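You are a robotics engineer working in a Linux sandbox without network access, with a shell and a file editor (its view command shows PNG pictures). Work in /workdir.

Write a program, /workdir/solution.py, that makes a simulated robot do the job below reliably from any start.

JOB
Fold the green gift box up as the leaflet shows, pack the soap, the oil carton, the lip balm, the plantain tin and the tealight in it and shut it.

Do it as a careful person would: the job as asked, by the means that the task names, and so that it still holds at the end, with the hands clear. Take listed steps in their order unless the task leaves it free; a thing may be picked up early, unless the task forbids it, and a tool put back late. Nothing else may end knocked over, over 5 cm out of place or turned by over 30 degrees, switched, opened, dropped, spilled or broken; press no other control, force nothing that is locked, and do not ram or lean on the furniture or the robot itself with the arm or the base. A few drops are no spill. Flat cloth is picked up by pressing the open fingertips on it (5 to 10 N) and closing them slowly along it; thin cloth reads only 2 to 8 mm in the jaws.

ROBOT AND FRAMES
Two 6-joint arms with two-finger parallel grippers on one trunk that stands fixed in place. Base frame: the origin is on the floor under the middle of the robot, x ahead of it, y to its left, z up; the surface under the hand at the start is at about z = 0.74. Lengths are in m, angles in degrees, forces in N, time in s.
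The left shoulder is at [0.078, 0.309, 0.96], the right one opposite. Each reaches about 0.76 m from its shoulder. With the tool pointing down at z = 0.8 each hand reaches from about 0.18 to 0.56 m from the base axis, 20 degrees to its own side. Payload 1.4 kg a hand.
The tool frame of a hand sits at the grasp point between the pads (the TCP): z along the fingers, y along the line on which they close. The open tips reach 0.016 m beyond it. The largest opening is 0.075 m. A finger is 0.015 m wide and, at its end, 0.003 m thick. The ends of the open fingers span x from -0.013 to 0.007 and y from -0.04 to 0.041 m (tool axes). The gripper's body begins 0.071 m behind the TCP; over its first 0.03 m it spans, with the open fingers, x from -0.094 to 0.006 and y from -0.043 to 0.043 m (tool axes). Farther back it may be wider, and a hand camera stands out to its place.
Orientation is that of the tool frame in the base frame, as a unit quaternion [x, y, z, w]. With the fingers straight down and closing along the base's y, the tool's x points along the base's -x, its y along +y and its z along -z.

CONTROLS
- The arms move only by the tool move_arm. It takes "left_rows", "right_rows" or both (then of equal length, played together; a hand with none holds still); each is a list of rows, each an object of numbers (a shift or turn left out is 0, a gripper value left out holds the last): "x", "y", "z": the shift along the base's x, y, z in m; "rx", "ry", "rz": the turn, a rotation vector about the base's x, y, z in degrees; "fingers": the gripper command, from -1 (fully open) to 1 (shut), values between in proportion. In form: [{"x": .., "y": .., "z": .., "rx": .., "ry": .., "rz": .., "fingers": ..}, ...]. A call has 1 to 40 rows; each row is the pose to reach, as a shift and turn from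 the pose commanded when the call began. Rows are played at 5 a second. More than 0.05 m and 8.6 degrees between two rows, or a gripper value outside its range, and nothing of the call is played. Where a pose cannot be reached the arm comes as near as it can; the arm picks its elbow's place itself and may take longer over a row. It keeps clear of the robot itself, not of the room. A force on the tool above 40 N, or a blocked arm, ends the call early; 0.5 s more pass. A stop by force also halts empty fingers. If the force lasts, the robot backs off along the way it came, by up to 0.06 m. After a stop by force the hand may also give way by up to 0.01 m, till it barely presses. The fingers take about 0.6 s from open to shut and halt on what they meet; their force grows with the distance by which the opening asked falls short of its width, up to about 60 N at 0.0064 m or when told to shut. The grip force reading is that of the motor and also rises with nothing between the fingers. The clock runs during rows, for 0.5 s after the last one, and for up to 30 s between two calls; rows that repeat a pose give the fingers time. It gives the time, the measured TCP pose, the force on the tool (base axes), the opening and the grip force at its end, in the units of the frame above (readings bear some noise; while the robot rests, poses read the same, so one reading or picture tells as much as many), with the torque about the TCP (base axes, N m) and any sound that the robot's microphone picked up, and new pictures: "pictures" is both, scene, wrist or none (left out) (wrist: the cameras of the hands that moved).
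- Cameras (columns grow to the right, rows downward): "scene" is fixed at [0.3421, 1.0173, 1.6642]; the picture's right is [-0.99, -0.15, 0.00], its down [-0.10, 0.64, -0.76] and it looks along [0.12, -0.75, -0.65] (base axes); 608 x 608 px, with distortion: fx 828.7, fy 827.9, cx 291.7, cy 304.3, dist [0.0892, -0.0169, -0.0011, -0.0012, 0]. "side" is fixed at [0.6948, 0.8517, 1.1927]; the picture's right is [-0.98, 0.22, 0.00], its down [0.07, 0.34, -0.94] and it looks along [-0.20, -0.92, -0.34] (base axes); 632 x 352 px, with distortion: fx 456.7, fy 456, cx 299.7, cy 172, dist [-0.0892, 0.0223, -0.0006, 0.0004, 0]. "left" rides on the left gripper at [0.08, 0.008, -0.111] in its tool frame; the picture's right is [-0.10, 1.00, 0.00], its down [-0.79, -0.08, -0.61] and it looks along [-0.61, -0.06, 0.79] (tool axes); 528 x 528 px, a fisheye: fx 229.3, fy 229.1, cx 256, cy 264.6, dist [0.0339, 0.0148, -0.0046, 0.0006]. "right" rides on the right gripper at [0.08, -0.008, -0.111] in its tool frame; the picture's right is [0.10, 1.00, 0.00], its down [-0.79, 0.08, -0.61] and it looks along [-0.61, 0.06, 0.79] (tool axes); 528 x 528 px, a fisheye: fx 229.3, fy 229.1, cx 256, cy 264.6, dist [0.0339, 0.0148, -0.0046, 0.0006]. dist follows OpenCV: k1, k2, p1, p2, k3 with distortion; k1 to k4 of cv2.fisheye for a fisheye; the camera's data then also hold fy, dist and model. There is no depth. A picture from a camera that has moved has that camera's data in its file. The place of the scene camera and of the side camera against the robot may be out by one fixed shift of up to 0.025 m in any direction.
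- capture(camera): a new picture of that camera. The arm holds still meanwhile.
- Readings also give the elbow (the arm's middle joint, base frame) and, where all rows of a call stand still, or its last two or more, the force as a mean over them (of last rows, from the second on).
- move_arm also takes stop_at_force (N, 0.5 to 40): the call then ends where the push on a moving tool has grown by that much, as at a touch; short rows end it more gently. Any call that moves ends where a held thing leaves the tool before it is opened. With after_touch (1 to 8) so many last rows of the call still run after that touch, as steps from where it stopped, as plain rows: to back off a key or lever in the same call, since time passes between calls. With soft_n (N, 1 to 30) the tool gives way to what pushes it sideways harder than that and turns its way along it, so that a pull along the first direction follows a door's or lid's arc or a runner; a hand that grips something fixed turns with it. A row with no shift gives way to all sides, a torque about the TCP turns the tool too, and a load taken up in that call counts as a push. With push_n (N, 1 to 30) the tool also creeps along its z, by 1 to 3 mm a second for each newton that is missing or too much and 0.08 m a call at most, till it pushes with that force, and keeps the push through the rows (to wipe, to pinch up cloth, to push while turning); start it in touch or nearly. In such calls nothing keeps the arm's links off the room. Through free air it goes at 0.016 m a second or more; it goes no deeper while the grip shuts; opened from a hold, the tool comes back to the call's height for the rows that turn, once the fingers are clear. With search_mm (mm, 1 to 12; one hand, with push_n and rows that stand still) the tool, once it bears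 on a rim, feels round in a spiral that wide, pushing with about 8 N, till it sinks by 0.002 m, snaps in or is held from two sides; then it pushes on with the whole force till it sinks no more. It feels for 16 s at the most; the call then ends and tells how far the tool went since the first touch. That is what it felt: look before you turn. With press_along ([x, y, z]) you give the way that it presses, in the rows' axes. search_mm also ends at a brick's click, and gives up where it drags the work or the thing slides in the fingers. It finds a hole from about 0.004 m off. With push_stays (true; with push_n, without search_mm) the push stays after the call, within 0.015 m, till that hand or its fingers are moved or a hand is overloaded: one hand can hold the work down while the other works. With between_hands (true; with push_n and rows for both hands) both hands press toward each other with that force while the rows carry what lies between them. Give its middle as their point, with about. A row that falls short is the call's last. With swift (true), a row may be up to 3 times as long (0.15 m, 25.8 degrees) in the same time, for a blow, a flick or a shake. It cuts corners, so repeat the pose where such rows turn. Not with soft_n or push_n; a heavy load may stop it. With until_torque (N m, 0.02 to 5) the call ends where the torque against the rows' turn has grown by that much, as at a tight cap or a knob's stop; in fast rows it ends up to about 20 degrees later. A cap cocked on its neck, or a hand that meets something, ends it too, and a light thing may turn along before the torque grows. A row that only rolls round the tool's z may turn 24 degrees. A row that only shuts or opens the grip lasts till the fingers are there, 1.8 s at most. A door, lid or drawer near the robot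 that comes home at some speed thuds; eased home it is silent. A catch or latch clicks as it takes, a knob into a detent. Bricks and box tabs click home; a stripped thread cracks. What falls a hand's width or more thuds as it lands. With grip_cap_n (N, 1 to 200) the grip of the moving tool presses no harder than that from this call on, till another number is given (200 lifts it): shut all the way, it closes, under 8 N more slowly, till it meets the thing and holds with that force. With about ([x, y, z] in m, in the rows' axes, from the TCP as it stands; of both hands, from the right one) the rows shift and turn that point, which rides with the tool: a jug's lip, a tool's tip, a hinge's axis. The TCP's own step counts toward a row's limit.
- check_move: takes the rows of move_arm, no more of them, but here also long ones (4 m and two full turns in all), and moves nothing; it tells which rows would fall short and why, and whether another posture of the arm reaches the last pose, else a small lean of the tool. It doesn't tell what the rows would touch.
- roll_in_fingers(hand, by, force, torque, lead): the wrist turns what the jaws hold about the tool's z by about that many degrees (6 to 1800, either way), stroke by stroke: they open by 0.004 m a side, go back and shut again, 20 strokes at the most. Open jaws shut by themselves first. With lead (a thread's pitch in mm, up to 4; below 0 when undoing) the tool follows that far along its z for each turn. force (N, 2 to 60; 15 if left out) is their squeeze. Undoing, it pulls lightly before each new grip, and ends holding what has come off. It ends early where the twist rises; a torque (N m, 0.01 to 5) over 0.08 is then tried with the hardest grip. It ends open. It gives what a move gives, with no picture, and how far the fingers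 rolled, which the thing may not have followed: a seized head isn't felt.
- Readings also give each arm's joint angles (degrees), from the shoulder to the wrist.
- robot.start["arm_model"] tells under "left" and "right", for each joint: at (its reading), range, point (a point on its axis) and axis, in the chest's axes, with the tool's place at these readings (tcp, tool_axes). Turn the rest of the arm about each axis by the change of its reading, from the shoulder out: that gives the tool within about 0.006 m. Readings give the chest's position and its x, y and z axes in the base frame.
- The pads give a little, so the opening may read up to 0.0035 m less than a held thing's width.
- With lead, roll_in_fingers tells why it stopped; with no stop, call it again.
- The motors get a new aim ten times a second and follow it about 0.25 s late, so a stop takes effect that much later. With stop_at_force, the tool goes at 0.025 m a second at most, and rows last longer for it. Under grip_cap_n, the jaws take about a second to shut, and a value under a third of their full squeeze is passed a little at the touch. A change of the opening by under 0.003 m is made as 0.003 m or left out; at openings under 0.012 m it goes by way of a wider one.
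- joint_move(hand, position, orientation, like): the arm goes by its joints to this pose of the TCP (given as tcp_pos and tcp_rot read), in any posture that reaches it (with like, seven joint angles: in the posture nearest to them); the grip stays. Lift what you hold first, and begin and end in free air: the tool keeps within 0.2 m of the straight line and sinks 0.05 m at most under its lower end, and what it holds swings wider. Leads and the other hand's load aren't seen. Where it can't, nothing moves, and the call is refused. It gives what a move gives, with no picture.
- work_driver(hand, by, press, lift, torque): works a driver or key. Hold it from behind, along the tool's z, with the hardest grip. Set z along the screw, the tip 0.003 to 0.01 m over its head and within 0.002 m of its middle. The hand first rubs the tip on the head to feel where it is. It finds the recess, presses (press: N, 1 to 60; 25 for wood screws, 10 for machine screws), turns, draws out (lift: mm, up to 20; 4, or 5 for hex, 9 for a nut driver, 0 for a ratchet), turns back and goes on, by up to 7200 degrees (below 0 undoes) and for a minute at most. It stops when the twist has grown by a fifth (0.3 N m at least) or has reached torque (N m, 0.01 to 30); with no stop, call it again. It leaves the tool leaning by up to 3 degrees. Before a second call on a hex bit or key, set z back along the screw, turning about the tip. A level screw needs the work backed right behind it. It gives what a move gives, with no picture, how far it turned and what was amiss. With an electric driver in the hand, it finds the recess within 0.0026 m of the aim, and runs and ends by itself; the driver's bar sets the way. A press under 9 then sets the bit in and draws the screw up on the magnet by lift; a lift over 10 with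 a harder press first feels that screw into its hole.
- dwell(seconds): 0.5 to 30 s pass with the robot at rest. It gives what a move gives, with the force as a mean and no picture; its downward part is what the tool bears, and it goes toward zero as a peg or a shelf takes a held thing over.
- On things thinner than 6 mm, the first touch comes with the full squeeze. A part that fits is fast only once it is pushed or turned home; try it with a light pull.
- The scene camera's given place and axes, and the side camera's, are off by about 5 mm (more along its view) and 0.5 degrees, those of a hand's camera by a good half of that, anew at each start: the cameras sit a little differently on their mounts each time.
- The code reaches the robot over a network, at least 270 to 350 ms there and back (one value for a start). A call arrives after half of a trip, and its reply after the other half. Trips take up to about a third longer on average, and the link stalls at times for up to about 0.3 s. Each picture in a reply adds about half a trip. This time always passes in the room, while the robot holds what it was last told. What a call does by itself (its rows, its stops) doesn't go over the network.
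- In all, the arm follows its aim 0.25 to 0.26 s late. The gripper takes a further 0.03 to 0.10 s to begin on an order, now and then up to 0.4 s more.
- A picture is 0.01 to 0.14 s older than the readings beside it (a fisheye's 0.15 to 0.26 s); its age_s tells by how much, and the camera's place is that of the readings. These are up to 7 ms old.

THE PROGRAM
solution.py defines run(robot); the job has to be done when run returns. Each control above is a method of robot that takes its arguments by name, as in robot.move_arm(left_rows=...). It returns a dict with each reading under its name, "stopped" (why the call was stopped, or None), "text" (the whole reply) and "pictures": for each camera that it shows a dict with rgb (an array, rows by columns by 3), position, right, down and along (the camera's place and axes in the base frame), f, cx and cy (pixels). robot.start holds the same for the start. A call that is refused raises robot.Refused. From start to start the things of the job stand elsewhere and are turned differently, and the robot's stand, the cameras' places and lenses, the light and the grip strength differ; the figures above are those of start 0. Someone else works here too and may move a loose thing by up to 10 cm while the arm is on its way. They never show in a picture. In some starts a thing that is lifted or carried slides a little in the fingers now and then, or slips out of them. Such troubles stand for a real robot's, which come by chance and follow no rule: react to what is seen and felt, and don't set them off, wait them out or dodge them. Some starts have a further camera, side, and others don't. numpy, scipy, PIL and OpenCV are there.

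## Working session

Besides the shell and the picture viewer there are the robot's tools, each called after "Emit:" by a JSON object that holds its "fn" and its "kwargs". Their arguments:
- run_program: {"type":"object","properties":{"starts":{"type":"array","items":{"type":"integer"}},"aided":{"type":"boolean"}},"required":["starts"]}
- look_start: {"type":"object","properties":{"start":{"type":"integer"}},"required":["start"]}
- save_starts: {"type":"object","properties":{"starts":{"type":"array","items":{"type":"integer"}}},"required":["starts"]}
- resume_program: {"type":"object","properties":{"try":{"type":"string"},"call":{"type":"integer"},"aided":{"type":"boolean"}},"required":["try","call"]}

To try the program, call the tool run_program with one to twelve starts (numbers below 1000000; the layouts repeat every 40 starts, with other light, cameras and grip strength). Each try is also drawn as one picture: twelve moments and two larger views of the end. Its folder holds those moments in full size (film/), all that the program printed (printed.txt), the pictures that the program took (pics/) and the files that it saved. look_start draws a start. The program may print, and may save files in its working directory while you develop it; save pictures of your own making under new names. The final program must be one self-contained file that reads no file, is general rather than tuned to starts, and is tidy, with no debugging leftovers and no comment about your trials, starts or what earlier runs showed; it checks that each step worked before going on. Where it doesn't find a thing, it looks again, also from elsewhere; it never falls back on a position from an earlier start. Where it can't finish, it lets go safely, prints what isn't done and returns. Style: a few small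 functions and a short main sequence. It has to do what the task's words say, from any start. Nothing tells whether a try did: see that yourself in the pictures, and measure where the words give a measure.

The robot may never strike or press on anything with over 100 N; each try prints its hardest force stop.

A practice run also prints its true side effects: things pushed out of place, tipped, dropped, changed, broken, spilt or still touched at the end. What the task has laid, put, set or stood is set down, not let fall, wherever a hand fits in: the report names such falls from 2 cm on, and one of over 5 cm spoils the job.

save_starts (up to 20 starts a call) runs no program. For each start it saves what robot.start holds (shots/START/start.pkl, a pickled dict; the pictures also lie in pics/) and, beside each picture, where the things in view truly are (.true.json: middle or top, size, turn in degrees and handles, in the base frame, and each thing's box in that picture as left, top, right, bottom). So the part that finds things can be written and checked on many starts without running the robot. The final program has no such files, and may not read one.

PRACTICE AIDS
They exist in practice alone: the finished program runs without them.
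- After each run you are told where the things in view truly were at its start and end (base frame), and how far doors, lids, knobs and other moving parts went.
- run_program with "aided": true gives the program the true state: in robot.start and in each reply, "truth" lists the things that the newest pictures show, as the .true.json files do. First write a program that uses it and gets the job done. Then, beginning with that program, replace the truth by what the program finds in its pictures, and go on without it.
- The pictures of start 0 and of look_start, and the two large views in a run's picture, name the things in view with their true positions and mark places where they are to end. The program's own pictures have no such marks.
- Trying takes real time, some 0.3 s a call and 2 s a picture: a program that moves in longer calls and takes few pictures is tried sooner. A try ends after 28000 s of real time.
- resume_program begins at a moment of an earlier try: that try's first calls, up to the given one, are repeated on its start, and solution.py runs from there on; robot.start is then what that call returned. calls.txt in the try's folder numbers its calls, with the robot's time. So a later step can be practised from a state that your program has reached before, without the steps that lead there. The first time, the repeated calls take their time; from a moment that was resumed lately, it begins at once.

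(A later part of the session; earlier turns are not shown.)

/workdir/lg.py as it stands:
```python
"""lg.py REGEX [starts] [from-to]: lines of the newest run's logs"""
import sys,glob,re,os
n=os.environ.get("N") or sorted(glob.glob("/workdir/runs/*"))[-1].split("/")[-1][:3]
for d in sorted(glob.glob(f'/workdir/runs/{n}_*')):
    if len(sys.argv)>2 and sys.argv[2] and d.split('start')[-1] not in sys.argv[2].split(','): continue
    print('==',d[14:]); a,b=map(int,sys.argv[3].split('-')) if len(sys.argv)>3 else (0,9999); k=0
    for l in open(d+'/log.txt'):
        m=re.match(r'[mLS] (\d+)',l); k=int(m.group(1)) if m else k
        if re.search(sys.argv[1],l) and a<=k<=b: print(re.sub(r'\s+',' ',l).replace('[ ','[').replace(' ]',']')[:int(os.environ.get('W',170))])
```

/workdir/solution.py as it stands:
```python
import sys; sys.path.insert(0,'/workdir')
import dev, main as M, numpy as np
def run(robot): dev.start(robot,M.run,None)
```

```bash
cd /workdir; cat src/3_arms.py src/4_plan.py
```

```text
# ---------------------------------------------------------------- moving

OPEN = 75.0
FRICTION = np.array([0.45, 1.3, 0.9, 0.65, 0.55, 0.7])  # how far each joint trails its aim
STIFFNESS = np.radians([80, 80, 80, 30, 10, 10]) * 1000  # N mm a degree

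# A true pose of the tool, the opening to ask for, and the force and moment to put on the work.
Way = namedtuple("Way", "pose width load", defaults=[np.zeros(6)])


def push(lever, force):
    return np.r_[force, np.cross(lever, force)]


def lifted(way, height):
    return way._replace(pose=pose([0, 0, height]) @ way.pose)


def backed(way, distance):
    return way._replace(pose=way.pose @ pose([0, 0, -distance]))


class Arm:
    """One arm, moved so as to make up for its soft joints and its false readings."""

    def __init__(self, cell, hand):
        self.cell, self.hand, self.name = cell, hand, NAME[hand]
        self.sent = self.reading()
        self.way = Way(self.sent, OPEN)
        self.error, self.shift, self.lead, self.adrift = np.zeros(6), np.eye(4), np.zeros(6), False
        picture = Picture(cell.reply["pictures"][self.name])
        self.mount = camera_mount(picture, np.linalg.inv(self.sent) @ picture.pose, self.width())

    def reading(self):
        position, turn = (self.cell.reply[f"{self.name}_tcp_{what}"] for what in ("pos", "rot"))
        return pose(1000 * np.array(position), Rotation.from_quat(turn).as_matrix())

    def width(self):
        return 1000 * self.cell.reply[self.name + "_width"]

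    def joints(self):
        return joints_for(self.hand, self.reading())[0]

    def where(self):
        return self.shift @ tool_at(self.hand, self.joints() + self.error)

    def joints_at(self, T):
        """What the joints read when the tool is truly at T."""
        return joints_for(self.hand, np.linalg.inv(self.shift) @ T)[0] - self.error

    def miss(self, T):
        """What the fingertips lack to be where pose T has them."""
        return carry(T, TIP) - carry(self.where(), TIP)

    def move(self, *ways, step=30, turn=6, wait=0, cap=200):
        rows, before = [], self.joints_at(self.way.pose)
        for way in ways:
            last = self.way
            least = 1 + max(np.linalg.norm((way.load - last.load)[:3]) / 4, abs(way.width - last.width) / 30)
            poses = line(last.pose, way.pose, step, turn, least)
            for k, T in enumerate(poses, 1):
                share, q = k / len(poses), self.joints_at(T)
                self.lead, before = np.clip(self.lead + 6 * (q - before), -FRICTION, FRICTION), q
                give = torques(self.hand, q, last.load + share * (way.load - last.load)) / STIFFNESS
                aim = np.clip(q + give + self.lead, LOWEST + 4, HIGHEST - 4)
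                rows.append((tool_at(self.hand, aim), last.width + share * (way.width - last.width)))
            self.way = way
        self.play(rows + rows[-1:] * wait, cap)

    def settle(self, times=1, cap=200):
        """Corrects what is left between the pose and its aim."""
        for _ in range(times):
            if np.linalg.norm(self.miss(self.way.pose)) > 1.2:
                q = self.joints()
                short = self.joints_at(self.way.pose) - q
                ahead = joints_for(self.hand, self.sent)[0] - q
                further = short + np.sign(short) * np.maximum(0.9 * FRICTION, ahead * np.sign(short))
                ahead = np.where(abs(short) > 0.08, further, ahead)
                self.lead = np.clip(ahead - short, -FRICTION, FRICTION)
                aim = np.clip(q + ahead, LOWEST + 4, HIGHEST - 4)
                self.play([(tool_at(self.hand, aim), self.way.width)] * 2, cap)

    def guide(self, *ways, extra=(0, 0, 0), cap=200, limit=np.inf):
        """Goes through the ways one by one, adding what the fingertips lag behind. Returns that extra."""
        for way in ways:
            self.move(way._replace(pose=pose(extra) @ way.pose), step=10, wait=1, cap=cap)
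            if np.linalg.norm(self.miss(way.pose)) > limit:
                raise Blocked("the hand is held up")
            extra = extra + 0.5 * self.miss(way.pose)
            extra *= min(1, 20 / np.linalg.norm(extra))
        return extra

    def play(self, aims, cap=200):
        """Sends aims as rows. A stop because card slid out of the fingers does not end them."""
        while aims:
            starts = [self.sent] + [T for T, _ in aims]
            aims = [(T, width) for start, (end, width) in zip(starts, aims) for T in line(start, end, 48, 8.3)]
            rows = [dict(zip(("x", "y", "z", "rx", "ry", "rz"),
                             (between(self.sent, T) / [1000, 1000, 1000, 1, 1, 1]).tolist()),
                         fingers=float(np.clip(1 - 2 * width / OPEN, -1, 1))) for T, width in aims[:40]]
            reply = self.cell.call("move_arm", **{self.name + "_rows": rows}, grip_cap_n=cap, pictures="none")
            self.sent, done = aims[len(rows) - 1][0], len(rows)
            short = [float(m) for m in re.findall(r"short by ([\d.]+) m", reply["text"])]
            self.adrift |= bool(short)
            if reply["stopped"] or max(short, default=0) > 0.025:
                row = re.search(r"row (\d+)", reply["stopped"] or "")
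                self.after_stop()
                if "held thing" not in (reply["stopped"] or ""):
                    self.way, self.lead = Way(self.where(), self.width()), np.zeros(6)
                    raise Blocked(reply["stopped"] or "out of reach")
                done = max(0, min(int(row.group(1)) if row else done, done) - 2)
                aims[done:done + 1] = [(T, aims[done][1]) for T in line(self.sent, aims[done][0], 48, 8, 4)]
            aims = aims[done:]

    def after_stop(self):
        """A stop leaves both arms aiming where they stand, so one that was pressing presses anew."""
        other = self.cell.arms[-self.hand]
        pressing = other.sent
        for arm in (self, other):
            arm.sent, arm.adrift = arm.reading(), True
        if other.way.load.any():
            other.play([(T, other.way.width) for T in line(other.sent, pressing, 15, 4)])

    def realign(self):
        """In free air after a stop, tells the robot the aim outright."""
        if self.adrift:
            try:
                self.cell.call("joint_move", hand=self.name, position=(self.sent[:3, 3] / 1000).tolist(),
                               orientation=Rotation.from_matrix(self.sent[:3, :3]).as_quat().tolist())
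                self.adrift = False
            except self.cell.robot.Refused:
                pass

    def travel(self, way, cap=200):
        """Goes up, over everything on the table, and down to a way."""
        def over(T):
            low = carry(T, hand_points(max(way.width, self.way.width)))[:, 2].min()
            return pose([0, 0, max(0, clear - low)]) @ T

        clear = max(self.cell.edges()[:, 2].max(), TABLE + 50) + 25
        first, last = (joints_for(self.hand, over(T))[0] for T in (self.way.pose, way.pose))
        path = [over(tool_at(self.hand, q)) for q in np.linspace(first, last, int(abs(last - first).max() / 5) + 2)]
        self.move(Way(path[0], self.way.width), *[Way(T, way.width) for T in path[1:]], way, step=45, turn=8, cap=cap)

    def park(self):
        home = Way(pose([280, -450 * self.hand, 960], rz(-30 * self.hand) @ DOWN), OPEN)
        if np.linalg.norm(between(self.way.pose, home.pose)) > 1:
            self.travel(home)
        self.realign()

    def rise(self):
        """Takes the weight off and leaves upward."""
        free = Way(self.way.pose, self.way.width)
        self.move(*[lifted(free, z) for z in (0, 5, 12, 25, 60)])


# ---------------------------------------------------------------- the robot and what it knows

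ANY_ANGLE = range(-2, 132, 2)
SURE = 80  # so many edge points have to bear out a fit
JOINT_ERROR = [0.7, 0.8, 1.3, 2.3, 2.3, 2.5]


class Cell:
    """The robot with its beliefs: the box's place and angles, the scene camera's and the joints' errors."""

    def __init__(self, robot):
        self.robot, self.reply, self.heard = robot, robot.start, ""
        self.arms = {hand: Arm(self, hand) for hand in NAME}
        self.angles = dict.fromkeys(list(PANELS)[1:], 0.0)
        self.spot = np.array([420.0, 0, 0])
        self.errors = np.zeros(18)
        self.errors_cov = np.diag(np.r_[[12] * 3, [0.4] * 3, JOINT_ERROR, JOINT_ERROR] ** 2)
        self.things, self.table_edge = [], 0

    def call(self, control, **arguments):
        reply = getattr(self.robot, control)(**arguments)
        self.reply = {**self.reply, **reply}
        self.heard += " ".join(re.findall(r"heard.*", reply["text"]))
        return reply

    def capture(self, camera):
        return Picture(self.call("capture", camera=camera)["pictures"][camera])

    def box(self):
        return on_table(*self.spot)

    def edges(self, without=()):
        """Points on the panels' edges, in the base frame."""
        pick = ~np.isin(EDGE_PANEL, with_children(without))
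        return place(self.box() @ panel_poses(self.angles), EDGE_PANEL[pick], EDGE[pick])

    def park(self):
        for arm in sorted(self.arms.values(), key=lambda arm: arm.way.load.any()):
            if arm.way.load.any():
                arm.rise()
            arm.park()

    def back_off(self, *loose):
        """Lets go with both hands, clears the work and looks."""
        for arm in sorted(self.arms.values(), key=lambda arm: arm.way.load.any()):
            for _ in range(3):
                with suppress(Blocked):
                    arm.move(arm.way._replace(width=min(OPEN, arm.width() + 15) * (not arm.way.load.any())))
                    arm.rise()
                    break
            arm.realign()
        self.park()
        self.look(None, *loose)

    def look(self, arm=None, *loose):
        """Finds the box anew with the scene camera and with an arm's own.

        Each of loose names panels that may have turned, with the angles to try for them.
        Returns the pictures, each with its camera's true pose.
        """
        if arm:
            arm.realign()
            self.call("dwell", seconds=0.5)
        pictures = [self.capture("scene")] + ([self.capture(arm.name)] if arm else [])
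        joints = arm.joints() if arm else None
        own = slice(12, 18) if arm and arm.hand == RIGHT else slice(6, 12)

        def cameras(x):
            found = [pictures[0].pose @ nudge(x[:6])]
            if arm:
                found.append(base_shift(arm.hand, x[own]) @ tool_at(arm.hand, joints + x[own] + x[18:24]) @ arm.mount)
            return found

        def views(x):
            return np.linalg.inv(cameras(x)) @ on_table(*x[24:27])

        def fit(start, angles, free, panels, reaches):
            lying = panel_poses(angles)[1:, 2, 2] > cos(2)
            cov = np.diag(np.r_[np.zeros(18), [0.6] * 6, 15, 15, 5, np.where(lying, 0.3, 2.5)] ** 2)
            cov[:18, :18] = self.errors_cov
            return fit_edges(pictures, lambda x: views(x)[:, None] @ panel_poses(dict(zip(angles, x[27:]))),
                             np.r_[self.errors, np.zeros(6), start[24:27], list(angles.values())], cov,
                             np.r_[start[:27], list(angles.values())], free, panels, reaches)

        def find(spots):
            angles = dict(self.angles)
            x = max((fit(np.r_[self.errors, np.zeros(6), spot], angles, np.r_[:6, 24:27], still, np.c_[[12, 12, 8, 5, 3, 2]])
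                     for spot in spots), key=lambda result: result[2])[0]
            x = fit(x, angles, np.r_[:6, own, 18:27], still, [(2, reach) for reach in (25, 18, 12, 7, 4, 3)])[0]
            for group in loose:
                choices = [dict(zip(group, values)) for values in product(*group.values())]
                angles.update(best_angles(pictures, views(x), angles, choices))
            x, cov, support = fit(x, angles, np.r_[:6, own, 18:len(x)], list(INDEX.values()), ((3, 5), (2, 3), (2, 2)))
            return sum(support), x, cov

        moving = with_children([name for group in loose for name in group])
        still = [k for k in INDEX.values() if k not in moving]
        greenest = best_place(pictures[0], pictures[0].pose @ nudge(self.errors[:6]), self.angles, still, self.spot)
        self.support, x, cov = find([self.spot, greenest])
        if self.support < SURE:
            self.support, x, cov = find(self.spot + np.mgrid[-90:91:30, -90:91:30, -12:13:12].reshape(3, -1).T)
        if self.support < SURE and arm:
            raise Blocked("the box is not to be seen")
        self.errors, self.errors_cov, self.spot = x[:18], cov[:18, :18], x[24:27]
        self.angles = dict(zip(self.angles, x[27:]))
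        if arm:
            arm.error, arm.shift = x[own] + x[18:24], base_shift(arm.hand, x[own])
        return list(zip(pictures, cameras(x)))


# ---------------------------------------------------------------- choosing postures

# The arm as balls: link, middle, radius.
BALLS = [(1, (0, 0, 130), 45), (2, (30, 0, 40), 50), (2, (110, 0, 60), 40), (2, (180, 0, 60), 40),
         (3, (0, 0, 0), 65), (3, (0, 0, -37), 65), (4, (0, 0, 0), 65), (5, (-44, 0, -110), 35),
         (5, (-70, 25, -70), 25), (5, (-70, -25, -70), 25), (5, (-15, 25, -70), 25), (5, (-15, -25, -70), 25),
         (5, (30, 0, -120), 15), (5, (80, 0, -115), 25)]
FINGER_BALLS = (-3, 8, 6), (-12, -18, 12), (-12, -45, 16), (-60, -45, 16)
TRUNK = 145
INNER, OUTER = -1, 1

# A way to do a step: the hand, the poses it passes, a penalty, and the values that define it.
Option = namedtuple("Option", "hand ways cost style")


def hand_points(width):
    """The corners of the fingers' bases, of the gripper and its camera, and last the two fingertips."""
    return np.array([(x, g * (width / 2 + 26), -55) for g in (1, -1) for x in (6, -88)]
                    + [(x, y, -71) for x in (-94, 6) for y in (-43, 43)]
                    + [(100, 0, -100), (0, width / 2, 16), (0, -width / 2, 16)])


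def gap(A, B):
    return (np.linalg.norm(A[:, None, :3] - B[:, :3], axis=2) - A[:, 3:] - B[:, 3]).min()


def room(hand, ways):
    """The least margin of the ways to the joints' ends, the table and the trunk, and the balls they sweep."""
    margin, swept = np.inf, []
    for way in ways:
        q, reserve = joints_for(hand, way.pose)
        if reserve < 0:
            return reserve, None
        frames = links(hand, q)
        fingers = [(5, (x, g * (way.width / 2 + r), z), r) for g in (1, -1) for x, z, r in FINGER_BALLS]
        balls = np.array([(*carry(frames[k], p), r) for k, p, r in BALLS + fingers])
        high = balls[4:][balls[4:, 2] > TABLE + 90]
        margin = min(margin, 2 * reserve, (high[:, 0] - high[:, 3]).min(initial=np.inf) - TRUNK,
                     carry(way.pose, hand_points(way.width)[:-2])[:, 2].min() - TABLE - 5)
        swept.append(balls)
    return margin, np.vstack(swept)


def obstacles(cell, without=()):
    """The raised panels' edges and the things on the table, as balls."""
    edges = cell.edges([name for name in without if name in PANELS])[::2]
    balls = [(*p, -13) for p in edges[edges[:, 2] > TABLE + 8]]
    balls += [(*p, -4) for thing in cell.things if thing.name not in without for p in thing.rim()]
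    return np.array(balls + [(0, 0, 0, 0)])


def ranked(options, in_the_way=None):
    """The options that can be done, best first, each with its score and the balls it sweeps."""
    found = []
    for option in options:
        margin, balls = room(option.hand, option.ways)
        if margin > 0 and in_the_way is not None:
            margin = min(margin, gap(balls, in_the_way))
        if margin > 0:
            found.append((min(margin, 28) - option.cost, option, balls))
    return sorted(found, key=lambda entry: -entry[0])


def pointing(point, R, force=0):
    """The way with the shut fingertips on a point, pressing down."""
    return Way(pose(point - R @ TIP, R), 0, push(R @ TIP, [0, 0, -force]))


def holds(cell, hand, spots):
    """Options for pinning the blank down with the shut fingers."""
    for spot, tilt, turn, roll in product(spots, (0, 15, 30, 42), (-35, 0, 35), (-60, 0, 60)):
        point = carry(cell.box(), [*spot, CARD])
        x, y, _ = point - shoulder(hand)
        R = rz(atan(y, x) + turn) @ ry(-tilt) @ rz(roll) @ DOWN
        cost = 0.05 * abs(tilt - 15) + 0.02 * (abs(roll) + abs(turn)) + 0.2 * max(0, 300 - np.hypot(x, y))
        if point[0] > cell.table_edge + 20:
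            yield Option(hand, [pointing(point, R)], cost, (spot, R))


def best_pair(cell, options, spots):
    """The best option for the work together with a hold for the other hand, and their score."""
    best, in_the_way, found = (-np.inf, None, None), obstacles(cell), {}
    for score, work, balls in ranked(options):
        if score <= best[0]:
            break
        if work.hand not in found:
            found[work.hand] = ranked(holds(cell, -work.hand, spots), in_the_way)
        for hold_score, hold, hold_balls in found[work.hand]:
            if min(score - hold.cost, hold_score - work.cost) > best[0]:
                apart = gap(balls, hold_balls) - 22
                total = min(score - hold.cost, hold_score - work.cost, apart - work.cost - hold.cost)
                if apart > 0 and total > best[0]:
                    best = total, work, hold
    return best


def in_plane(box, spot, out, flip, sway):
    """Ways of a hand that closes in the upright plane through a spot, with x along the heading out.

    Each puts one fingertip at (x, z) with the tool leaning inward; inner and outer are the
    forces (outward, downward) that the two fingertips put on the work.
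    """
    plane = box @ pose([*spot, 0], rz(out))

    def at(x, z, lean, width, tip=INNER, inner=(0, 0), outer=(0, 0), ask=None):
        R = plane[:3, :3] @ ry(-lean) @ rx(sway) @ rz(90 * flip) @ DOWN
        levers = {g: R @ (TIP - [0, flip * g * width / 2, 0]) for g in (INNER, 0, OUTER)}
        load = sum(push(levers[g], plane[:3, :3] @ [f[0], 0, -f[1]]) for g, f in ((INNER, inner), (OUTER, outer)))
        return Way(pose(carry(plane, [x, 0, z]) - levers[tip], R), width if ask is None else ask, load)

    return at


def on_panel(box, name, point, along, flip):
    """Ways with the fingertips on both faces of a panel at a point, pointing along a heading in it."""
    def at(angles, width, back=0):
        R = rz(along) @ np.array([[0, 0, 1], [-flip, 0, 0], [0, -flip, 0]])
        grasp = pose([*point, CARD / 2] - R @ (TIP + [0, 0, back]), R)
        return Way(box @ panel_poses(angles)[INDEX[name]] @ grasp, width)

    return at


def stances(sways=range(-40, 41, 10)):
    return [(hand, flip, sway) for hand, flip, sway in product(NAME, (1, -1), sways) if sway * flip > -25]
```

```bash
cd /workdir; cat src/5_fold.py; cat dev.py
```

```text
# ---------------------------------------------------------------- folding

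# How far a panel reaches from its crease, how far from the crease's middle it may be worked, the tool's leans.
SIZES = {"side": (47.6, 40, (45, 36)), "wing": (40, 8, (45, 36)), "flap": (37.4, 60, (45, 36)),
         "top": (54, 20, (55, 46))}
# The panel that is pinched to lead a wall up, the crease before it, where, what that opens to, the forces
# across and along the wall, how far to swing, and how far the wall has to stay up.
Lead = namedtuple("Lead", "end joint v opened forces swings stays")
LEADS = {"front": Lead("inner", "top", 148, 36, (5, 0), (70, 62), 27),
         "back": Lead("flap", "flap", -258, 52, (2, 4), (58, 52), 13)}
FLOOR_SPOTS = {"front": [(-50, -30), (0, -30), (50, -30)], "back": [(-40, 0), (0, 0), (40, 0), (0, 15)]}


def approach(arm, way):
    """Goes to a way above the work and looks from there whether the box is still where it was."""
    planned = arm.cell.spot
    arm.travel(way)
    arm.cell.look(arm)
    if (abs(arm.cell.spot - planned) > [25, 25, 8]).any():
        raise Blocked("the box has moved")


def until(done, tries, complaint=None, loose=()):
    """Makes a step repeat till it is done. After a mishap the hands back off and the loose panels are looked at."""
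    def repeated(step):
        def run_step(cell, *what):
            for _ in range(tries):
                if done(cell, *what):
                    return
                try:
                    step(cell, *what)
                except Blocked:
                    cell.back_off(*loose)
            if complaint and not done(cell, *what):
                raise Failed(complaint.format(*what))
        return run_step
    return repeated


def pin(cell, hold, force):
    """Sets the shut fingers on the blank and presses it down."""
    arm, (spot, R) = cell.arms[hold.hand], hold.style
    approach(arm, pointing(carry(cell.box(), [*spot, 80]), R))
    arm.move(*[pointing(carry(cell.box(), [*spot, CARD + z]), R, press) for z, press in
               ((30, 0), (20, 0), (12, 0), (7, 0), (3, 0), (0, 0), (0, 2), (0, 5), (0, 9), (0, force))])


def fold_of(cell, name):
    """A panel's angle; two creases that bend as one are taken together."""
    return cell.angles[name] + cell.angles.get({"top": "inner", "back": "lid"}.get(name), 0)


def is_flat(cell, name):
    return fold_of(cell, name) < 9


def strokes(cell, name):
    """The stances for the next stroke at a panel, best first."""
    panel, (length, span, leans), options = PANELS[name], SIZES[name.split()[-1]], []
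    sway_cost = 0.5 if is_flat(cell, name) and "far" in name else 0.2
    for (hand, flip, sway), aside, lean in product(stances(), np.linspace(-span, span, 5 if span > 30 else 3), leans):
        spot = panel.hinge + rz(panel.out)[:2, 1] * aside
        at = in_plane(cell.box(), spot, panel.out, flip, sway)
        if is_flat(cell, name):
            ways = [at(-16, CARD, min(lean, 45), OPEN), *[at(length + 6, z, -9, length + 16, OUTER) for z in (0, 20)]]
        else:
            ways = [at(-0.7 * length, CARD, a, width) for a, width in ((lean, OPEN), (lean, 15), (0, OPEN))]
        overhang = max(0, cell.table_edge - carry(at(-25, 0, 0, 0).pose, TIP)[0])
        cost = sway_cost * abs(sway) + 0.06 * abs(aside) + 0.9 * (leans[0] - lean) + overhang
        options.append(Option(hand, ways + [at(-25, 65, 0, OPEN)], cost, ((tuple(spot), panel.out, flip, sway), lean)))
    return ranked(options, obstacles(cell, [name]))


def prise(arm, at, length, lean):
    """Starts a flat panel: one fingertip pins the blank, the other nips the panel's edge and tips it up."""
    width, edge = length + 16, length - 3
    level, anchor = -atan(CARD, width), edge - width
    arm.move(*[at(length + 6, z, -9, width, OUTER) for z in (20, 8)], step=12)
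    arm.settle()
    arm.move(*[at(length + 6, z, -9, width, OUTER, outer=(0, press)) for z, press in ((4, 0), (0, 0), (0, 3))],
             *[at(x, 0, -9, width, OUTER, outer=(-2, 3)) for x in (length + 3, length, edge)],
             *[at(edge, 0, a, width, OUTER, outer=(0, 3)) for a in (-6, level)],
             at(edge, 0, level, width, OUTER, (0, 9.5), (0, 13)))
    arm.way = arm.way._replace(width=0)
    arm.move(at(anchor, CARD, level, width, INNER, (0, 9.5), (0, 13), ask=0), wait=1, cap=8)
    arm.move(at(anchor, CARD, level, width, inner=(0, 17), ask=0),
             *[at(anchor, CARD, a, width - 2, inner=(0, 17), ask=0) for a in np.linspace(level, lean, 8)[1:]],
             turn=8, wait=1, cap=8)
    arm.way = arm.way._replace(width=arm.width())
    return anchor, lean


def set_anchor(arm, at, anchor, width, height):
    arm.move(*[at(anchor + out, z, 0, width) for out, z in ((9, height + 20), (9, height + 10), (9, 13), (0, 11))], step=12)
    arm.settle()
    arm.move(at(anchor, 7, 0, width), *[at(anchor, CARD, 0, width, inner=(0, press)) for press in (0, 2, 19)])


def squash(arm, at, length, angle, lean, most):
    """Bends a started panel to most: one fingertip pins the blank, the other finger rolls the panel over."""
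    height, inset = length * sin(angle), min(69 - length * cos(angle), 1.15 * length)
    hold, anchor, path = 12 if most > 145 and angle > 30 else 0.5, -inset, []
    set_anchor(arm, at, anchor, min(OPEN, inset + length * cos(angle) + 12), height)
    inward = (at(0, 0, 0, 0).pose - at(1, 0, 0, 0).pose)[:3, 3]
    inset -= np.clip(arm.miss(arm.way.pose) @ inward, 0, 10)
    for a in np.linspace(0, lean, 8):
        ahead = min(np.degrees(np.arcsin(min((height + inset * sin(a)) / length, 1))), most - a)
        path.append((a, inset * cos(a) + length * cos(ahead) - 3))
        if a + ahead >= most:
            break
    else:
        while -length * cos(most) > inset + (length * sin(most) - CARD / 2) * sin(a) / cos(a) - 1:
            most -= 1
        path += [(a, width) for width in np.linspace(path[-1][1], (inset * sin(most) + CARD / 2) / sin(most - a), 7)[1:]]
    arm.move(*[at(anchor, CARD, a, width, inner=(0, 19)) for a, width in path], turn=8, wait=2, cap=10)
    arm.cell.call("dwell", seconds=hold)
    return anchor, a


def stroke(arm, name, at, lean, most):
    """Bends a panel further, lets go and looks how it stays."""
    cell, length = arm.cell, SIZES[name.split()[-1]][0]
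    try:
        if is_flat(cell, name):
            anchor, lean = prise(arm, at, length, min(lean, 45))
        else:
            anchor, lean = squash(arm, at, length, fold_of(cell, name), lean, most)
        arm.move(at(anchor, CARD, lean, OPEN, inner=(0, 12)), at(anchor, CARD, lean - 8, OPEN, inner=(0, 4)),
                 at(anchor, 8, 0.45 * lean, OPEN), at(anchor, 20, 0.2 * lean, OPEN), turn=8)
    except Blocked:
        arm.move(arm.way._replace(width=OPEN))
    arm.move(at(-25, length + 20, 0, OPEN), turn=8)
    cell.look(arm, {name: ANY_ANGLE}, *[{ear: range(-30, 7, 3)} for ear in PANELS if PANELS[ear].parent == name and "ear" in ear.split()])


def crease(cell, name, rest, most, station):
    """Creases a panel with one hand until it stays at rest, or nearly so stroke after stroke.

    A stance that has been used thrice gives way to the next best.
    """
    used, before = [], []

    def is_creased(cell):
        return fold_of(cell, name) >= rest - min(4, sum(angle > rest - 6 for angle in before))

    @until(is_creased, 45, f"the {name} is not creased")
    def next_stroke(cell):
        found = strokes(cell, name)
        if handles(cell) and (not found or found[0][0] < 18):
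            slide(cell, station)
            found = strokes(cell, name)
        if not found:
            raise Failed(f"the {name} is out of reach")
        keys = [(is_flat(cell, name), option.hand, *option.style) for _, option, _ in found]
        key = keys[np.argmax([score - 5 * (used.count(key) // 3) for (score, _, _), key in zip(found, keys)])]
        arm, stance, lean = cell.arms[key[1]], *key[2:]
        above = in_plane(cell.box(), *stance)(-25, 70, 0, OPEN)
        if (abs(between(arm.way.pose, above.pose)) > [40, 40, 40, 5, 5, 8]).any():
            cell.arms[-arm.hand].park()
            approach(arm, above)
        further = 4 * sum(angle > 35 for angle in before)
        used.append(key)
        before.append(fold_of(cell, name))
        stroke(arm, name, in_plane(cell.box(), *stance), lean, min(165, most + further))

    next_stroke(cell)


def handles(cell):
    return [side for side in ("near side", "far side") if cell.angles[side] > 55]


def slide_way(cell, spot, style, height, width):
    side, flip, sway = style
    at = in_plane(on_table(*spot), PANELS[side].hinge, PANELS[side].out, flip, sway)
    return at(15 * cos(cell.angles[side]), height, 0, width, 0)


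@until(lambda cell, goal: (abs(cell.spot - goal) < [10, 15, 4]).all(), 3)
def slide(cell, goal):
    """Takes the box by a raised side and slides it to a goal."""
    found = ranked(Option(hand, [slide_way(cell, spot, style, z, 30) for z in (25, 80) for spot in (cell.spot, goal)],
                          0.3 * abs(sway), style)
                   for side in handles(cell)
                   for hand, flip, sway in stances(range(-20, 21, 10)) for style in [(side, flip, sway)])
    if not found:
        raise Failed("the box is out of reach")
    arm, style = cell.arms[found[0][1].hand], found[0][1].style
    cell.arms[-arm.hand].park()
    approach(arm, slide_way(cell, cell.spot, style, 75, 40))
    arm.move(*[slide_way(cell, cell.spot, style, 22, width) for width in (40, 12, 0)], step=12, wait=1, cap=45)
    arm.move(slide_way(cell, goal, style, 24, 0), step=8, turn=3, wait=1, cap=45)
    arm.settle(cap=45)
    arm.move(*[slide_way(cell, goal, style, z, width) for z, width in ((23, 15), (23, 30), (75, 40))], step=12)
    cell.spot = np.array(goal, float)
    cell.look(arm)


def work_with_hold(cell, options, spots, force, what):
    """Pins the blank at one of some spots for the best option that allows it. Returns the working arm and its style."""
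    cell.park()
    _, work, hold = best_pair(cell, options, spots)
    if not work:
        raise Failed(f"the {what} is out of reach")
    pin(cell, hold, force)
    return cell.arms[work.hand], work.style


def swing_options(ways, styles):
    return [Option(hand, [*down[:2], *swing[::-3], up[-1]], cost, style)
            for cost, style in styles for down, swing, up in [ways(*style)] for hand in NAME]


def swing_panel(cell, ways, styles, spots, force, what):
    """Pinches a panel and swings it while the other hand pins the blank. Returns the arm and whether it held on."""
    arm, style = work_with_hold(cell, swing_options(ways, styles), spots, force, what)
    approach(arm, ways(*style)[0][0])
    down, swing, up = ways(*style)
    arm.move(*down[1:], step=12, wait=1, cap=15)
    arm.move(*swing, step=15, turn=8, wait=8, cap=15)
    held = arm.width() > 1.2
    arm.move(*up, step=12, turn=8, cap=15)
    return arm, held


def ear_ways(cell, name, flip, skew, start):
    """The ways to pinch an ear from above, to swing it well past square, and to let it go."""
    side = PANELS[name].parent
    u, v = np.sign(PANELS[name].hinge) * (abs(np.array(PANELS[name].hinge)) + [28, 36])
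    grasp = on_panel(cell.box(), name, (u, v), PANELS[side].out + 180 + skew, flip)

    def at(angle, width=0, back=0):
        return grasp({name: angle, side: 84}, width, back)

    offset = (grasp(cell.angles, 0).pose - at(start).pose)[:3, 3]
    down = [Way(pose(share * offset) @ at(start, 0, back).pose, width)
            for share, width, back in ((1, 55, 45), (1, 55, 0), (0.6, 25, 0), (0, 12, 0), (0, 0, 0))]
    return down, [at(a) for a in np.linspace(start, 150, 12)[1:]], [at(120), at(100, 4), at(90, 20), at(90, 20, 45)]


@until(lambda cell, name, station: cell.angles[name] >= 68, 4, "the {} is not turned in")
def turn_ear(cell, name, station):
    slide(cell, station)
    styles = [(0.2 * abs(skew) + 0.3 * turned, (flip, skew, cell.angles[name] + turned))
              for flip, skew, turned in product((1, -1), range(-20, 21, 10), (0, 10, 20, 30))]
    spots = list(product((-50, 0, 50), (-140, -180) if "front" in name else (105, 140)))
    arm, held = swing_panel(cell, partial(ear_ways, cell, name), styles, spots, 14, name)
    cell.look(arm, {name: range(74, 91, 2) if held else ANY_ANGLE})
    cell.park()


def lead_ways(cell, wall, flip, sway, most):
    """The ways to pinch the raised end of the front or the back, to lead its wall up by it, and to let it go."""
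    end, joint, v, opened, forces, *_ = LEADS[wall]
    grasp = on_panel(cell.box(), end, (0, v), PANELS[end].out + 180 + sway, flip)
    start, bent = cell.angles[wall], fold_of(cell, joint)

    def at(angle, bent, share=0, width=0, away=0):
        way = grasp({wall: angle, joint: bent, "lid": cell.angles["lid"] + (angle - start) / 8}, width, away)
        force = cell.box()[:3, :3] @ rx(np.sign(v) * angle) @ [0, np.sign(v) * forces[1], forces[0]]
        return way._replace(load=push(way.pose[:3, :3] @ [0, 0, 40], share * force))

    rest, stays = 0.6 * (most - 14), (bent + opened) / 2 + 5
    return ([at(start, bent, 0, width, away) for width, away in ((40, 45), (40, 0), (12, 0), (0, 0))],
            [at(start + k * (most - start), bent + k * (opened - bent), 0.3 + 0.7 * k) for k in np.linspace(0, 1, 9)[1:]],
            [at(most - 15, opened + 10, 0.5), at(rest, stays), at(rest, stays, 0, 30), at(rest, stays, 0, 30, 45)])


@until(lambda cell, wall, station: fold_of(cell, wall) >= LEADS[wall].stays, 3, "the {} wall is not up")
def raise_wall(cell, wall, station):
    slide(cell, station)
    styles = [(0.3 * abs(sway) + 0.4 * (70 - most), (flip, sway, most))
              for flip, sway, most in product((1, -1), range(-20, 21, 10), LEADS[wall].swings)]
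    arm, _ = swing_panel(cell, partial(lead_ways, cell, wall), styles, FLOOR_SPOTS[wall], 18, f"{wall} wall")
    if wall == "front":
        cell.look(arm, {"front": range(0, 61, 5), "top": range(35, 81, 5)})
    else:
        cell.look(arm, {"back": range(0, 41, 3), "lid": range(0, 25, 4)}, {"flap": range(30, 90, 3)})
    cell.park()


def roll_ways(cell, u, flip, sway):
    """Ways that push the front wall up from outside, and ways that roll the inner wall over it."""
    at = in_plane(cell.box(), (u, 0), 90, flip, sway)

    def raising(angle, force=0, out=0, width=74):
        v = 66.5 + 36 * cos(angle) + CARD / 2 * sin(angle) + out
        z = CARD / 2 * (1 - cos(angle)) + 36 * sin(angle)
        return at(v, z, -54, width, OUTER, outer=(-force * sin(angle), -0.5 * force * cos(angle)))

    def rolling(angle, inward=0, down=0, squeeze=0):
        top, height = np.interp(angle, [0, 105, 180], [0, 98, 98]), np.interp(angle, [100, 135, 165], [36, 24, 14])
        v = 66.5 - 6.9 * sin(top) - 37 * sin(angle) + CARD / 2 * cos(angle) - 67.9
        z = 50.4 + 6.9 * cos(top) + 37 * cos(angle) + CARD / 2 * sin(angle) - height
        return at(67.9, height, -atan(z, -v), np.hypot(v, z) - squeeze, OUTER, outer=(-inward, down))

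    return at, raising, rolling


def roll_options(cell):
    return [Option(hand, [raising(35, out=20), raising(90), rolling(95), rolling(150)],
                   0.4 * abs(sway) + 0.1 * abs(u), (u, flip, sway))
            for (hand, flip, sway), u in product(stances(range(-20, 21, 10)), (-20, 0, 20))
            for _, raising, rolling in [roll_ways(cell, u, flip, sway)]]


@until(lambda cell: cell.angles["inner"] > 70, 4, "the front wall is not locked")
def lock_front(cell):
    """Rolls the front wall over the ears and squeezes it till its tabs click into the floor."""
    arm, style = work_with_hold(cell, roll_options(cell), FLOOR_SPOTS["front"], 18, "front wall")
    start, cell.heard = cell.angles["front"], ""
    approach(arm, backed(roll_ways(cell, *style)[1](start, out=16), 55))
    at, raising, rolling = roll_ways(cell, *style)
    arm.move(raising(start, out=16), step=10)
    arm.settle()
    with suppress(Blocked):
        arm.guide(*[raising(angle, force) for angle, force in ((45, 1), (56, 3), (66, 4), (75, 5), (83, 6)) if angle > start],
                  raising(88, 6), raising(90, 6, width=55), rolling(62, 6), rolling(78, 6, 1), rolling(92, 5, 3),
                  rolling(104, 3, 5), rolling(116, 2, 6, 1), rolling(128, 3, 6, 1), rolling(140, 4, 6, 1),
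                  rolling(150, 4, 5, 1), rolling(160, 3, 4, 1), cap=30)
        arm.move(at(68, 14, 0, 20, OUTER, outer=(0, 3), ask=0), wait=4, cap=45)
        arm.move(*[at(68, 14, -a, width, OUTER, outer=(0, 3), ask=0) for a, width in ((5, 20), (10, 19), (5, 12), (0, 10))],
                 turn=3, wait=3, cap=45)
    arm.move(at(78, 14, 0, 30, OUTER), wait=2)
    arm.move(at(78, 30, 0, 60, OUTER), at(78, 85, -20, 74, OUTER), step=15)
    if "click" in cell.heard:
        cell.angles.update(front=90, top=85, inner=95)
        cell.look(arm)
    else:
        cell.look(arm, {"front": range(35, 95, 6), "top": (65, 85), "inner": range(0, 70, 11)})
    cell.park()


"""development hooks round main.py: log, snapshots"""
import os, main as M, numpy as np, sys, pickle, glob, copy, traceback, time, cv2
np.set_printoptions(precision=1,suppress=True,linewidth=220)
TRUE={'front wall':'front','wall top':'top','inner wall':'inner','back wall':'back','lid':'lid','lid flap':'flap'}
for s,n in (('left','far'),('right','near')): TRUE.update({s+' side':n+' side',s+' front ear':n+' front ear',s+' back ear':n+' back ear',s+' lid wing':n+' wing'})
SHORT={n:(''.join(w[0] for w in n.split()) if ' ' in n else n) for n in TRUE.values()}
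class G: n=0; ang={}; box=np.zeros(3); tilt=0; things={}; shown={}; sbox=np.zeros(3); snaps={}; looks=[]; t0=time.time()
def say(*a): open('log.txt','a').write(' '.join(str(x) for x in a)+'\n')
def I(v): return '('+' '.join('%.0f'%x for x in v)+')'
def truth(r):
    for t in r.get('truth',[]):
        n=t['name'].replace('green gift box','').strip()
        if n in TRUE and 'now' in t: G.ang[TRUE[n]]=t['now']
        elif n=='': G.box=np.array([t['centre'][0]*1e3,t['centre'][1]*1e3,t['yaw']%360-180]); G.tilt=t['tilt']
        elif 'centre' in t: G.things[n]=t
def where():
    f=sys._getframe(2); out=[]
    while f:
        if f.f_code.co_filename.endswith(('main.py','solution.py','exp.py')) and f.f_code.co_name not in ('play','call','capture','run'): out.append(f.f_code.co_name)
        f=f.f_back
    return '<'.join(out[:2])
def changes():
    o=''
    if (abs(G.box-G.sbox)>[1.5,1.5,.8]).any(): o+=' box'+I(G.box); G.sbox=G.box
    if G.tilt>1: o+=' tilt%.0f'%G.tilt
    for k,v in G.ang.items():
        if abs(v-G.shown.get(k,0))>2: o+=' %s=%.0f'%(SHORT[k],v); G.shown[k]=v
    return o
_call=M.Cell.call
def call(c,control,**a):
    r=_call(c,control,**a); G.n+=1; truth(r)
    if control=='move_arm':
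        arm=c.arms[M.LEFT if 'left_rows' in a else M.RIGHT]; tip=M.carry(np.linalg.inv(c.box())@arm.where(),M.TIP)
        ex=' '.join(l for l in r['text'].split('\n') if l.startswith('heard'))+(' STOP '+r['stopped'][:45] if r['stopped'] else '')+(' REACH '+r['text'][r['text'].index('out of reach')-60:][:160] if 'out of reach' in r['text'] else '')
        say('m',G.n,'t%d'%r['time'],where(),arm.name[0],I(tip),'e'+I(arm.miss(arm.way.pose)),'w%.0f'%arm.width(),'g%.0f'%r[arm.name+'_gripper_force'],changes(),ex)
    return r
M.Cell.call=call
def state(c):
    d={k:v for k,v in c.__dict__.items() if k not in ('robot','reply','arms')}
    return copy.deepcopy((d,{h:{k:v for k,v in a.__dict__.items() if k!='cell'} for h,a in c.arms.items()}))
def snap(c): G.snaps[G.n]=(c.reply['time'],c.reply['left_tcp_pos'],c.reply['right_tcp_pos'],state(c))
_look=M.Cell.look
def look(c,arm=None,*loose):
    before=state(c); out=_look(c,arm,*loose); inv=np.linalg.inv
    G.looks.append(dict(n=G.n,before=before,hand=arm and arm.hand,loose=loose,reply={k:v for k,v in c.reply.items() if k not in ('pictures','truth')},ang=dict(G.ang),box=G.box,cams=[G.cams[k] for k in ['scene']+([arm.name] if arm else [])]))
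    bad=' '.join('%s:%.0f/%.0f'%(SHORT[k],v,G.ang[k]) for k,v in c.angles.items() if k in G.ang and abs(v-G.ang[k])>3.5)
    say('L',G.n,where(),arm.name[0] if arm else '-',c.support,'d'+str(c.spot-G.box) if G.ang else I(c.spot),'err',arm.error if arm else '','BAD '+bad if bad else '',changes(),
        '' if G.ang else ' '.join('%s~%.0f'%(SHORT[k],c.angles[k]) for g in loose for k in g)); return out
M.Cell.look=look
_back=M.Cell.back_off
def back_off(c,*l): say('B',G.n,traceback.format_exc()[-120:].replace('\n','|')); _back(c,*l)
M.Cell.back_off=back_off
_cap=M.Cell.capture; G.cams={}; G.npic=0
def capture(c,camera):
    p=_cap(c,camera); G.npic+=1; G.cams[camera]=({k:v for k,v in c.reply['pictures'][camera].items() if k!='rgb'},camera,G.npic); return p
M.Cell.capture=capture
_move=M.Arm.move
def move(a,*w,**k): _move(a,*w,**k); snap(a.cell)
M.Arm.move=move
def step(name):
    f=getattr(M,name)
    def g(c,*a,**k):
        n=G.n; out=f(c,*a,**k)
        if G.n==n: return out
        c.call('dwell',seconds=.5); snap(c)
        say('S',G.n,'t%d'%c.reply['time'],name,*[getattr(x,'name',x) for x in a][:1],'box'+I(G.box if G.ang else c.spot),' '.join('%s=%.0f'%(SHORT[k],v) for k,v in (G.ang or c.angles).items() if abs(v)>2)); return out
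    setattr(M,name,g)
for n in ('survey','clear_way','crease','slide','turn_ear','raise_wall','stand_back','lock_front','pack','tuck_lid','press_lid'): step(n)
_notice=M.notice
def notice(t,views,floor=0):
    ok=_notice(t,views,floor); tr=G.things.get(t.name)
    say('N',t.name,ok,I(t.spot) if ok else '','true'+I([*np.array(tr['centre'])*1e3,(tr['yaw'])%180-90,tr['tilt']]) if tr else ''); return ok
M.notice=notice
_pair=M.best_pair
def best_pair(*a):
    s,w,h=_pair(*a); say('P',round(s) if w else None,w and (w.hand,np.round(w.style).tolist(),h.style[0])); return s,w,h
M.best_pair=best_pair
_stroke=M.stroke
def stroke(arm,name,at,lean,most):
    a=M.fold_of(arm.cell,name); _stroke(arm,name,at,lean,most); R=at(0,0,0,0).pose
    say('K',name,arm.name[0],'lean%d'%lean,'sway%.0f'%np.degrees(np.arcsin(-R[2,0])),'%.0f->%.0f'%(a,M.fold_of(arm.cell,name)),'true',*['%.0f'%G.ang.get(k,0) for k in [name]+['inner']*(name=='top')])
M.stroke=stroke
def start(robot,fresh,resumed=None):
    truth(robot.start)
    try:
        if robot.start['time']==0: fresh(robot)
        else:
            hit=[]
            for f in sorted(glob.glob('/workdir/runs/*/cell.pkl'))[::-1]:
                if os.path.getsize(f)<100: continue
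                hit+=[(abs(v[0]-robot.start['time'])+200*np.abs(np.subtract([v[1],v[2]],[robot.start['left_tcp_pos'],robot.start['right_tcp_pos']])).max(),f,n,v) for n,v in pickle.load(open(f,'rb')).items()]
                if hit and min(h[0] for h in hit)<.03: break
            off,f,n,v=min(hit,key=lambda h:h[0]); hit=[(n,v)]; say('match',off,robot.start['time'],robot.start['left_tcp_pos'],robot.start['right_tcp_pos']); assert off<1
            G.n,(_,_,_,(d,arms))=hit[-1]; c=M.Cell.__new__(M.Cell); c.__dict__.update(d,robot=robot,reply=robot.start,arms={})
            for h,a in arms.items(): c.arms[h]=M.Arm.__new__(M.Arm); c.arms[h].__dict__.update(a,cell=c)
            say('resumed',f,G.n); resumed(c)
    except Exception: say('X',traceback.format_exc()[-420:].replace('\n','|'))
    finally: pickle.dump(G.snaps,open('cell.pkl','wb')); pickle.dump(G.looks,open('looks.pkl','wb')); say('wall',round(time.time()-G.t0))

def limit(name,n):
    f=getattr(M,name); k=[0]
    def g(*a,**kw):
        k[0]+=1
        if k[0]>n: raise Exception('limit '+name)
        return f(*a,**kw)
    setattr(M,name,g)
```

```bash
cd /workdir; W=170 python3 lg.py '^[SNBX]' 23 | sed -E 's/(box\([^)]*\)).*/\1/' | tail -45; W=200 python3 lg.py '.' 65 | tail -32
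```

```text
N soap True (326 346 -4) true(326 350 750 -5 0) 
N oil carton True (308 -407 30) true(308 -407 751 29 0) 
N lip balm True (289 -330 1) true(289 -331 751 1 0) 
N plantain tin True (245 255 -60) true(243 257 749 -45 0) 
N tealight True (402 269 -87) true(402 271 748 9 0) 
S 221 t504 clear_way [array([370, 0, 0]), array([400, 0, 0])] box(378 4 0)
S 261 t586 crease top box(386 7 0)
S 274 t612 slide [370 0 0] box(369 1 0)
S 294 t664 raise_wall front box(372 5 0)
S 376 t810 lock_front box(384 21 -1)
N soap True (326 347 -2) true(326 350 750 -5 0) 
N oil carton True (308 -406 30) true(308 -407 751 29 0) 
N lip balm True (289 -330 1) true(289 -331 751 1 0) 
N plantain tin True (245 255 -60) true(243 257 749 -45 0) 
N tealight True (402 269 -76) true(402 271 748 9 0) 
S 378 t813 clear_way [array([370, 0, 0]), array([420, 0, -15]), array([400, 0, 0])] box(384 21 -1)
S 423 t920 crease far wing box(372 29 -3)
S 436 t949 slide [420 0 -15] box(420 3 -15)
S 506 t1116 crease near wing box(419 -2 -14)
S 555 t1211 crease flap box(424 18 -16)
S 568 t1236 slide [400 0 0] box(400 6 0)
S 588 t1288 raise_wall back box(401 5 0)
S 611 t1343 stand_back [400 0 0] box(400 5 0)
N soap True (326 347 -3) true(326 350 750 -5 0) 
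N oil carton True (307 -406 30) true(308 -407 751 29 0) 
N lip balm True (288 -330 1) true(289 -331 751 1 0) 
N plantain tin True (244 255 -90) true(243 257 749 -45 0) 
N tealight True (402 269 -78) true(402 271 748 9 0) 
N soap True (324 352 -4) true(326 350 750 -5 0) 
N soap True (445 21 -2) true(446 24 753 0 0) 
S 637 t1387 pack soap box(400 5 0)
N oil carton True (308 -405 30) true(308 -407 751 29 0) 
N oil carton True (439 -28 0) true(439 -27 754 0 0) 
S 663 t1435 pack oil carton box(400 5 0)
N lip balm True (284 -332 1) true(289 -331 751 1 0) 
N lip balm True (358 -29 -0) true(358 -28 754 -1 0) 
S 688 t1478 pack lip balm box(400 5 0)
N plantain tin True (205 189 -66) true(208 189 749 -42 0) 
N plantain tin True (206 188 -87) true(208 189 749 -42 0) 
B 699 "/workdir/main.py", line 603, in play| raise Blocked(reply["stopped"] or "out of reach")|main.Blocked: out of reach| 
B 709 "/workdir/main.py", line 603, in play| raise Blocked(reply["stopped"] or "out of reach")|main.Blocked: out of reach| 
B 719 "/workdir/main.py", line 603, in play| raise Blocked(reply["stopped"] or "out of reach")|main.Blocked: out of reach| 
B 729 "/workdir/main.py", line 603, in play| raise Blocked(reply["stopped"] or "out of reach")|main.Blocked: out of reach| 
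B 739 "/workdir/main.py", line 603, in play| raise Blocked(reply["stopped"] or "out of reach")|main.Blocked: out of reach| 
B 748 in.py", line 921, in run_step| raise Failed(complaint.format(*what))|main.Failed: the plantain tin is not in the box| 
L 740 bring<pack l 329 d[-2.9 -0.1 0.] err [0.8 -0. -0.4 -3.6 4.3 -1.3] BAD top:75/94 inner:93/85 lid:20/16 nfe:86/90 fs:95/90 
m 741 t1720 move<bring l (-71 16 32) e(6 0 2) w39 g10 
m 742 t1721 settle<bring l (-65 19 32) e(0 -2 2) w39 g10 
m 743 t1723 move<bring l (-67 20 8) e(2 -3 2) w39 g10 
m 744 t1724 settle<bring l (-65 16 8) e(0 0 2) w39 g10 
m 745 t1725 move<bring l (-68 19 2) e(3 -3 2) w39 g10 
m 746 t1728 move<bring l (-65 16 71) e(1 0 2) w49 g0 box(403 4 -1) 
m 747 t1729 move<bring l (-67 17 71) e(2 -1 2) w75 g0 
L 750 bring<pack l 385 d[-3.2 0.2 0.5] err [0.8 0. -0.4 -3.8 4.7 -1.1] BAD top:74/94 inner:93/85 lid:19/16 nfe:85/90 fs:96/90 fw:100/95 
N plantain tin True (335 25 -88) true(340 26 752 -90 0) 
S 751 t1735 pack plantain tin box(403 4 -1) nw=92 lid=16 flap=61 nfe=90 back=46 nbe=86 ns=90 fw=95 front=89 fbe=86 inner=85 top=94 fs=90 ffe=90 
m 752 t1738 move<travel l (170 148 218) e(-74 191 -145) w75 g0 REACH , 85.8, 18.4] 
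left_elbow: [0.3041, 0.2431, 1.089] 
left hand out of reach, approached as far as the arm can: row 11 (row 11: the arm can't take that pose from th 
B 752 "/workdir/main.py", line 603, in play| raise Blocked(reply["stopped"] or "out of reach")|main.Blocked: out of reach| 
m 753 t1740 move<back_off l (165 149 206) e(5 -1 12) w75 g0 
m 754 t1742 move<rise l (157 151 258) e(13 -3 20) w75 g0 
m 756 t1744 move<back_off r (-116 -452 205) e(2 -4 -1) w75 g0 
m 757 t1746 move<rise r (-123 -448 259) e(9 -9 5) w75 g0 
m 759 t1752 move<travel l (-129 442 199) e(7 3 5) w75 g0 
m 760 t1754 move<travel r (-120 -450 237) e(5 -7 -33) w75 g0 STOP stopped in row 5 (right hand): the arm was bl 
B 760 of reach")|main.Blocked: stopped in row 5 (right hand): the arm was blocked; the commanded pose is now the measured one| 
m 761 t1755 move<back_off l (-129 442 198) e(7 4 6) w75 g0 
m 762 t1757 move<rise l (-95 465 258) e(-27 -19 6) w75 g0 
m 764 t1759 move<back_off r (-120 -449 239) e(1 -1 -1) w75 g0 
m 765 t1761 move<rise r (-111 -450 277) e(-9 1 21) w75 g0 STOP stopped in row 6 (right hand): the arm was bl 
m 766 t1762 move<back_off r (-109 -451 276) e(-2 1 1) w75 g0 
m 767 t1765 move<rise r (-46 -457 319) e(-65 7 18) w74 g0 
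m 769 t1768 move<travel l (-124 446 205) e(2 -0 -1) w75 g0 
m 771 t1772 move<travel r (-112 -415 195) e(-2 -42 9) w75 g0 
L 772 back_off - 253 d[-3.1 -0.7 0.8] err BAD top:74/94 inner:93/85 lid:20/15 ns:94/90 nfe:85/90 fs:96/90 fw:100/95 
wall 1952 
```

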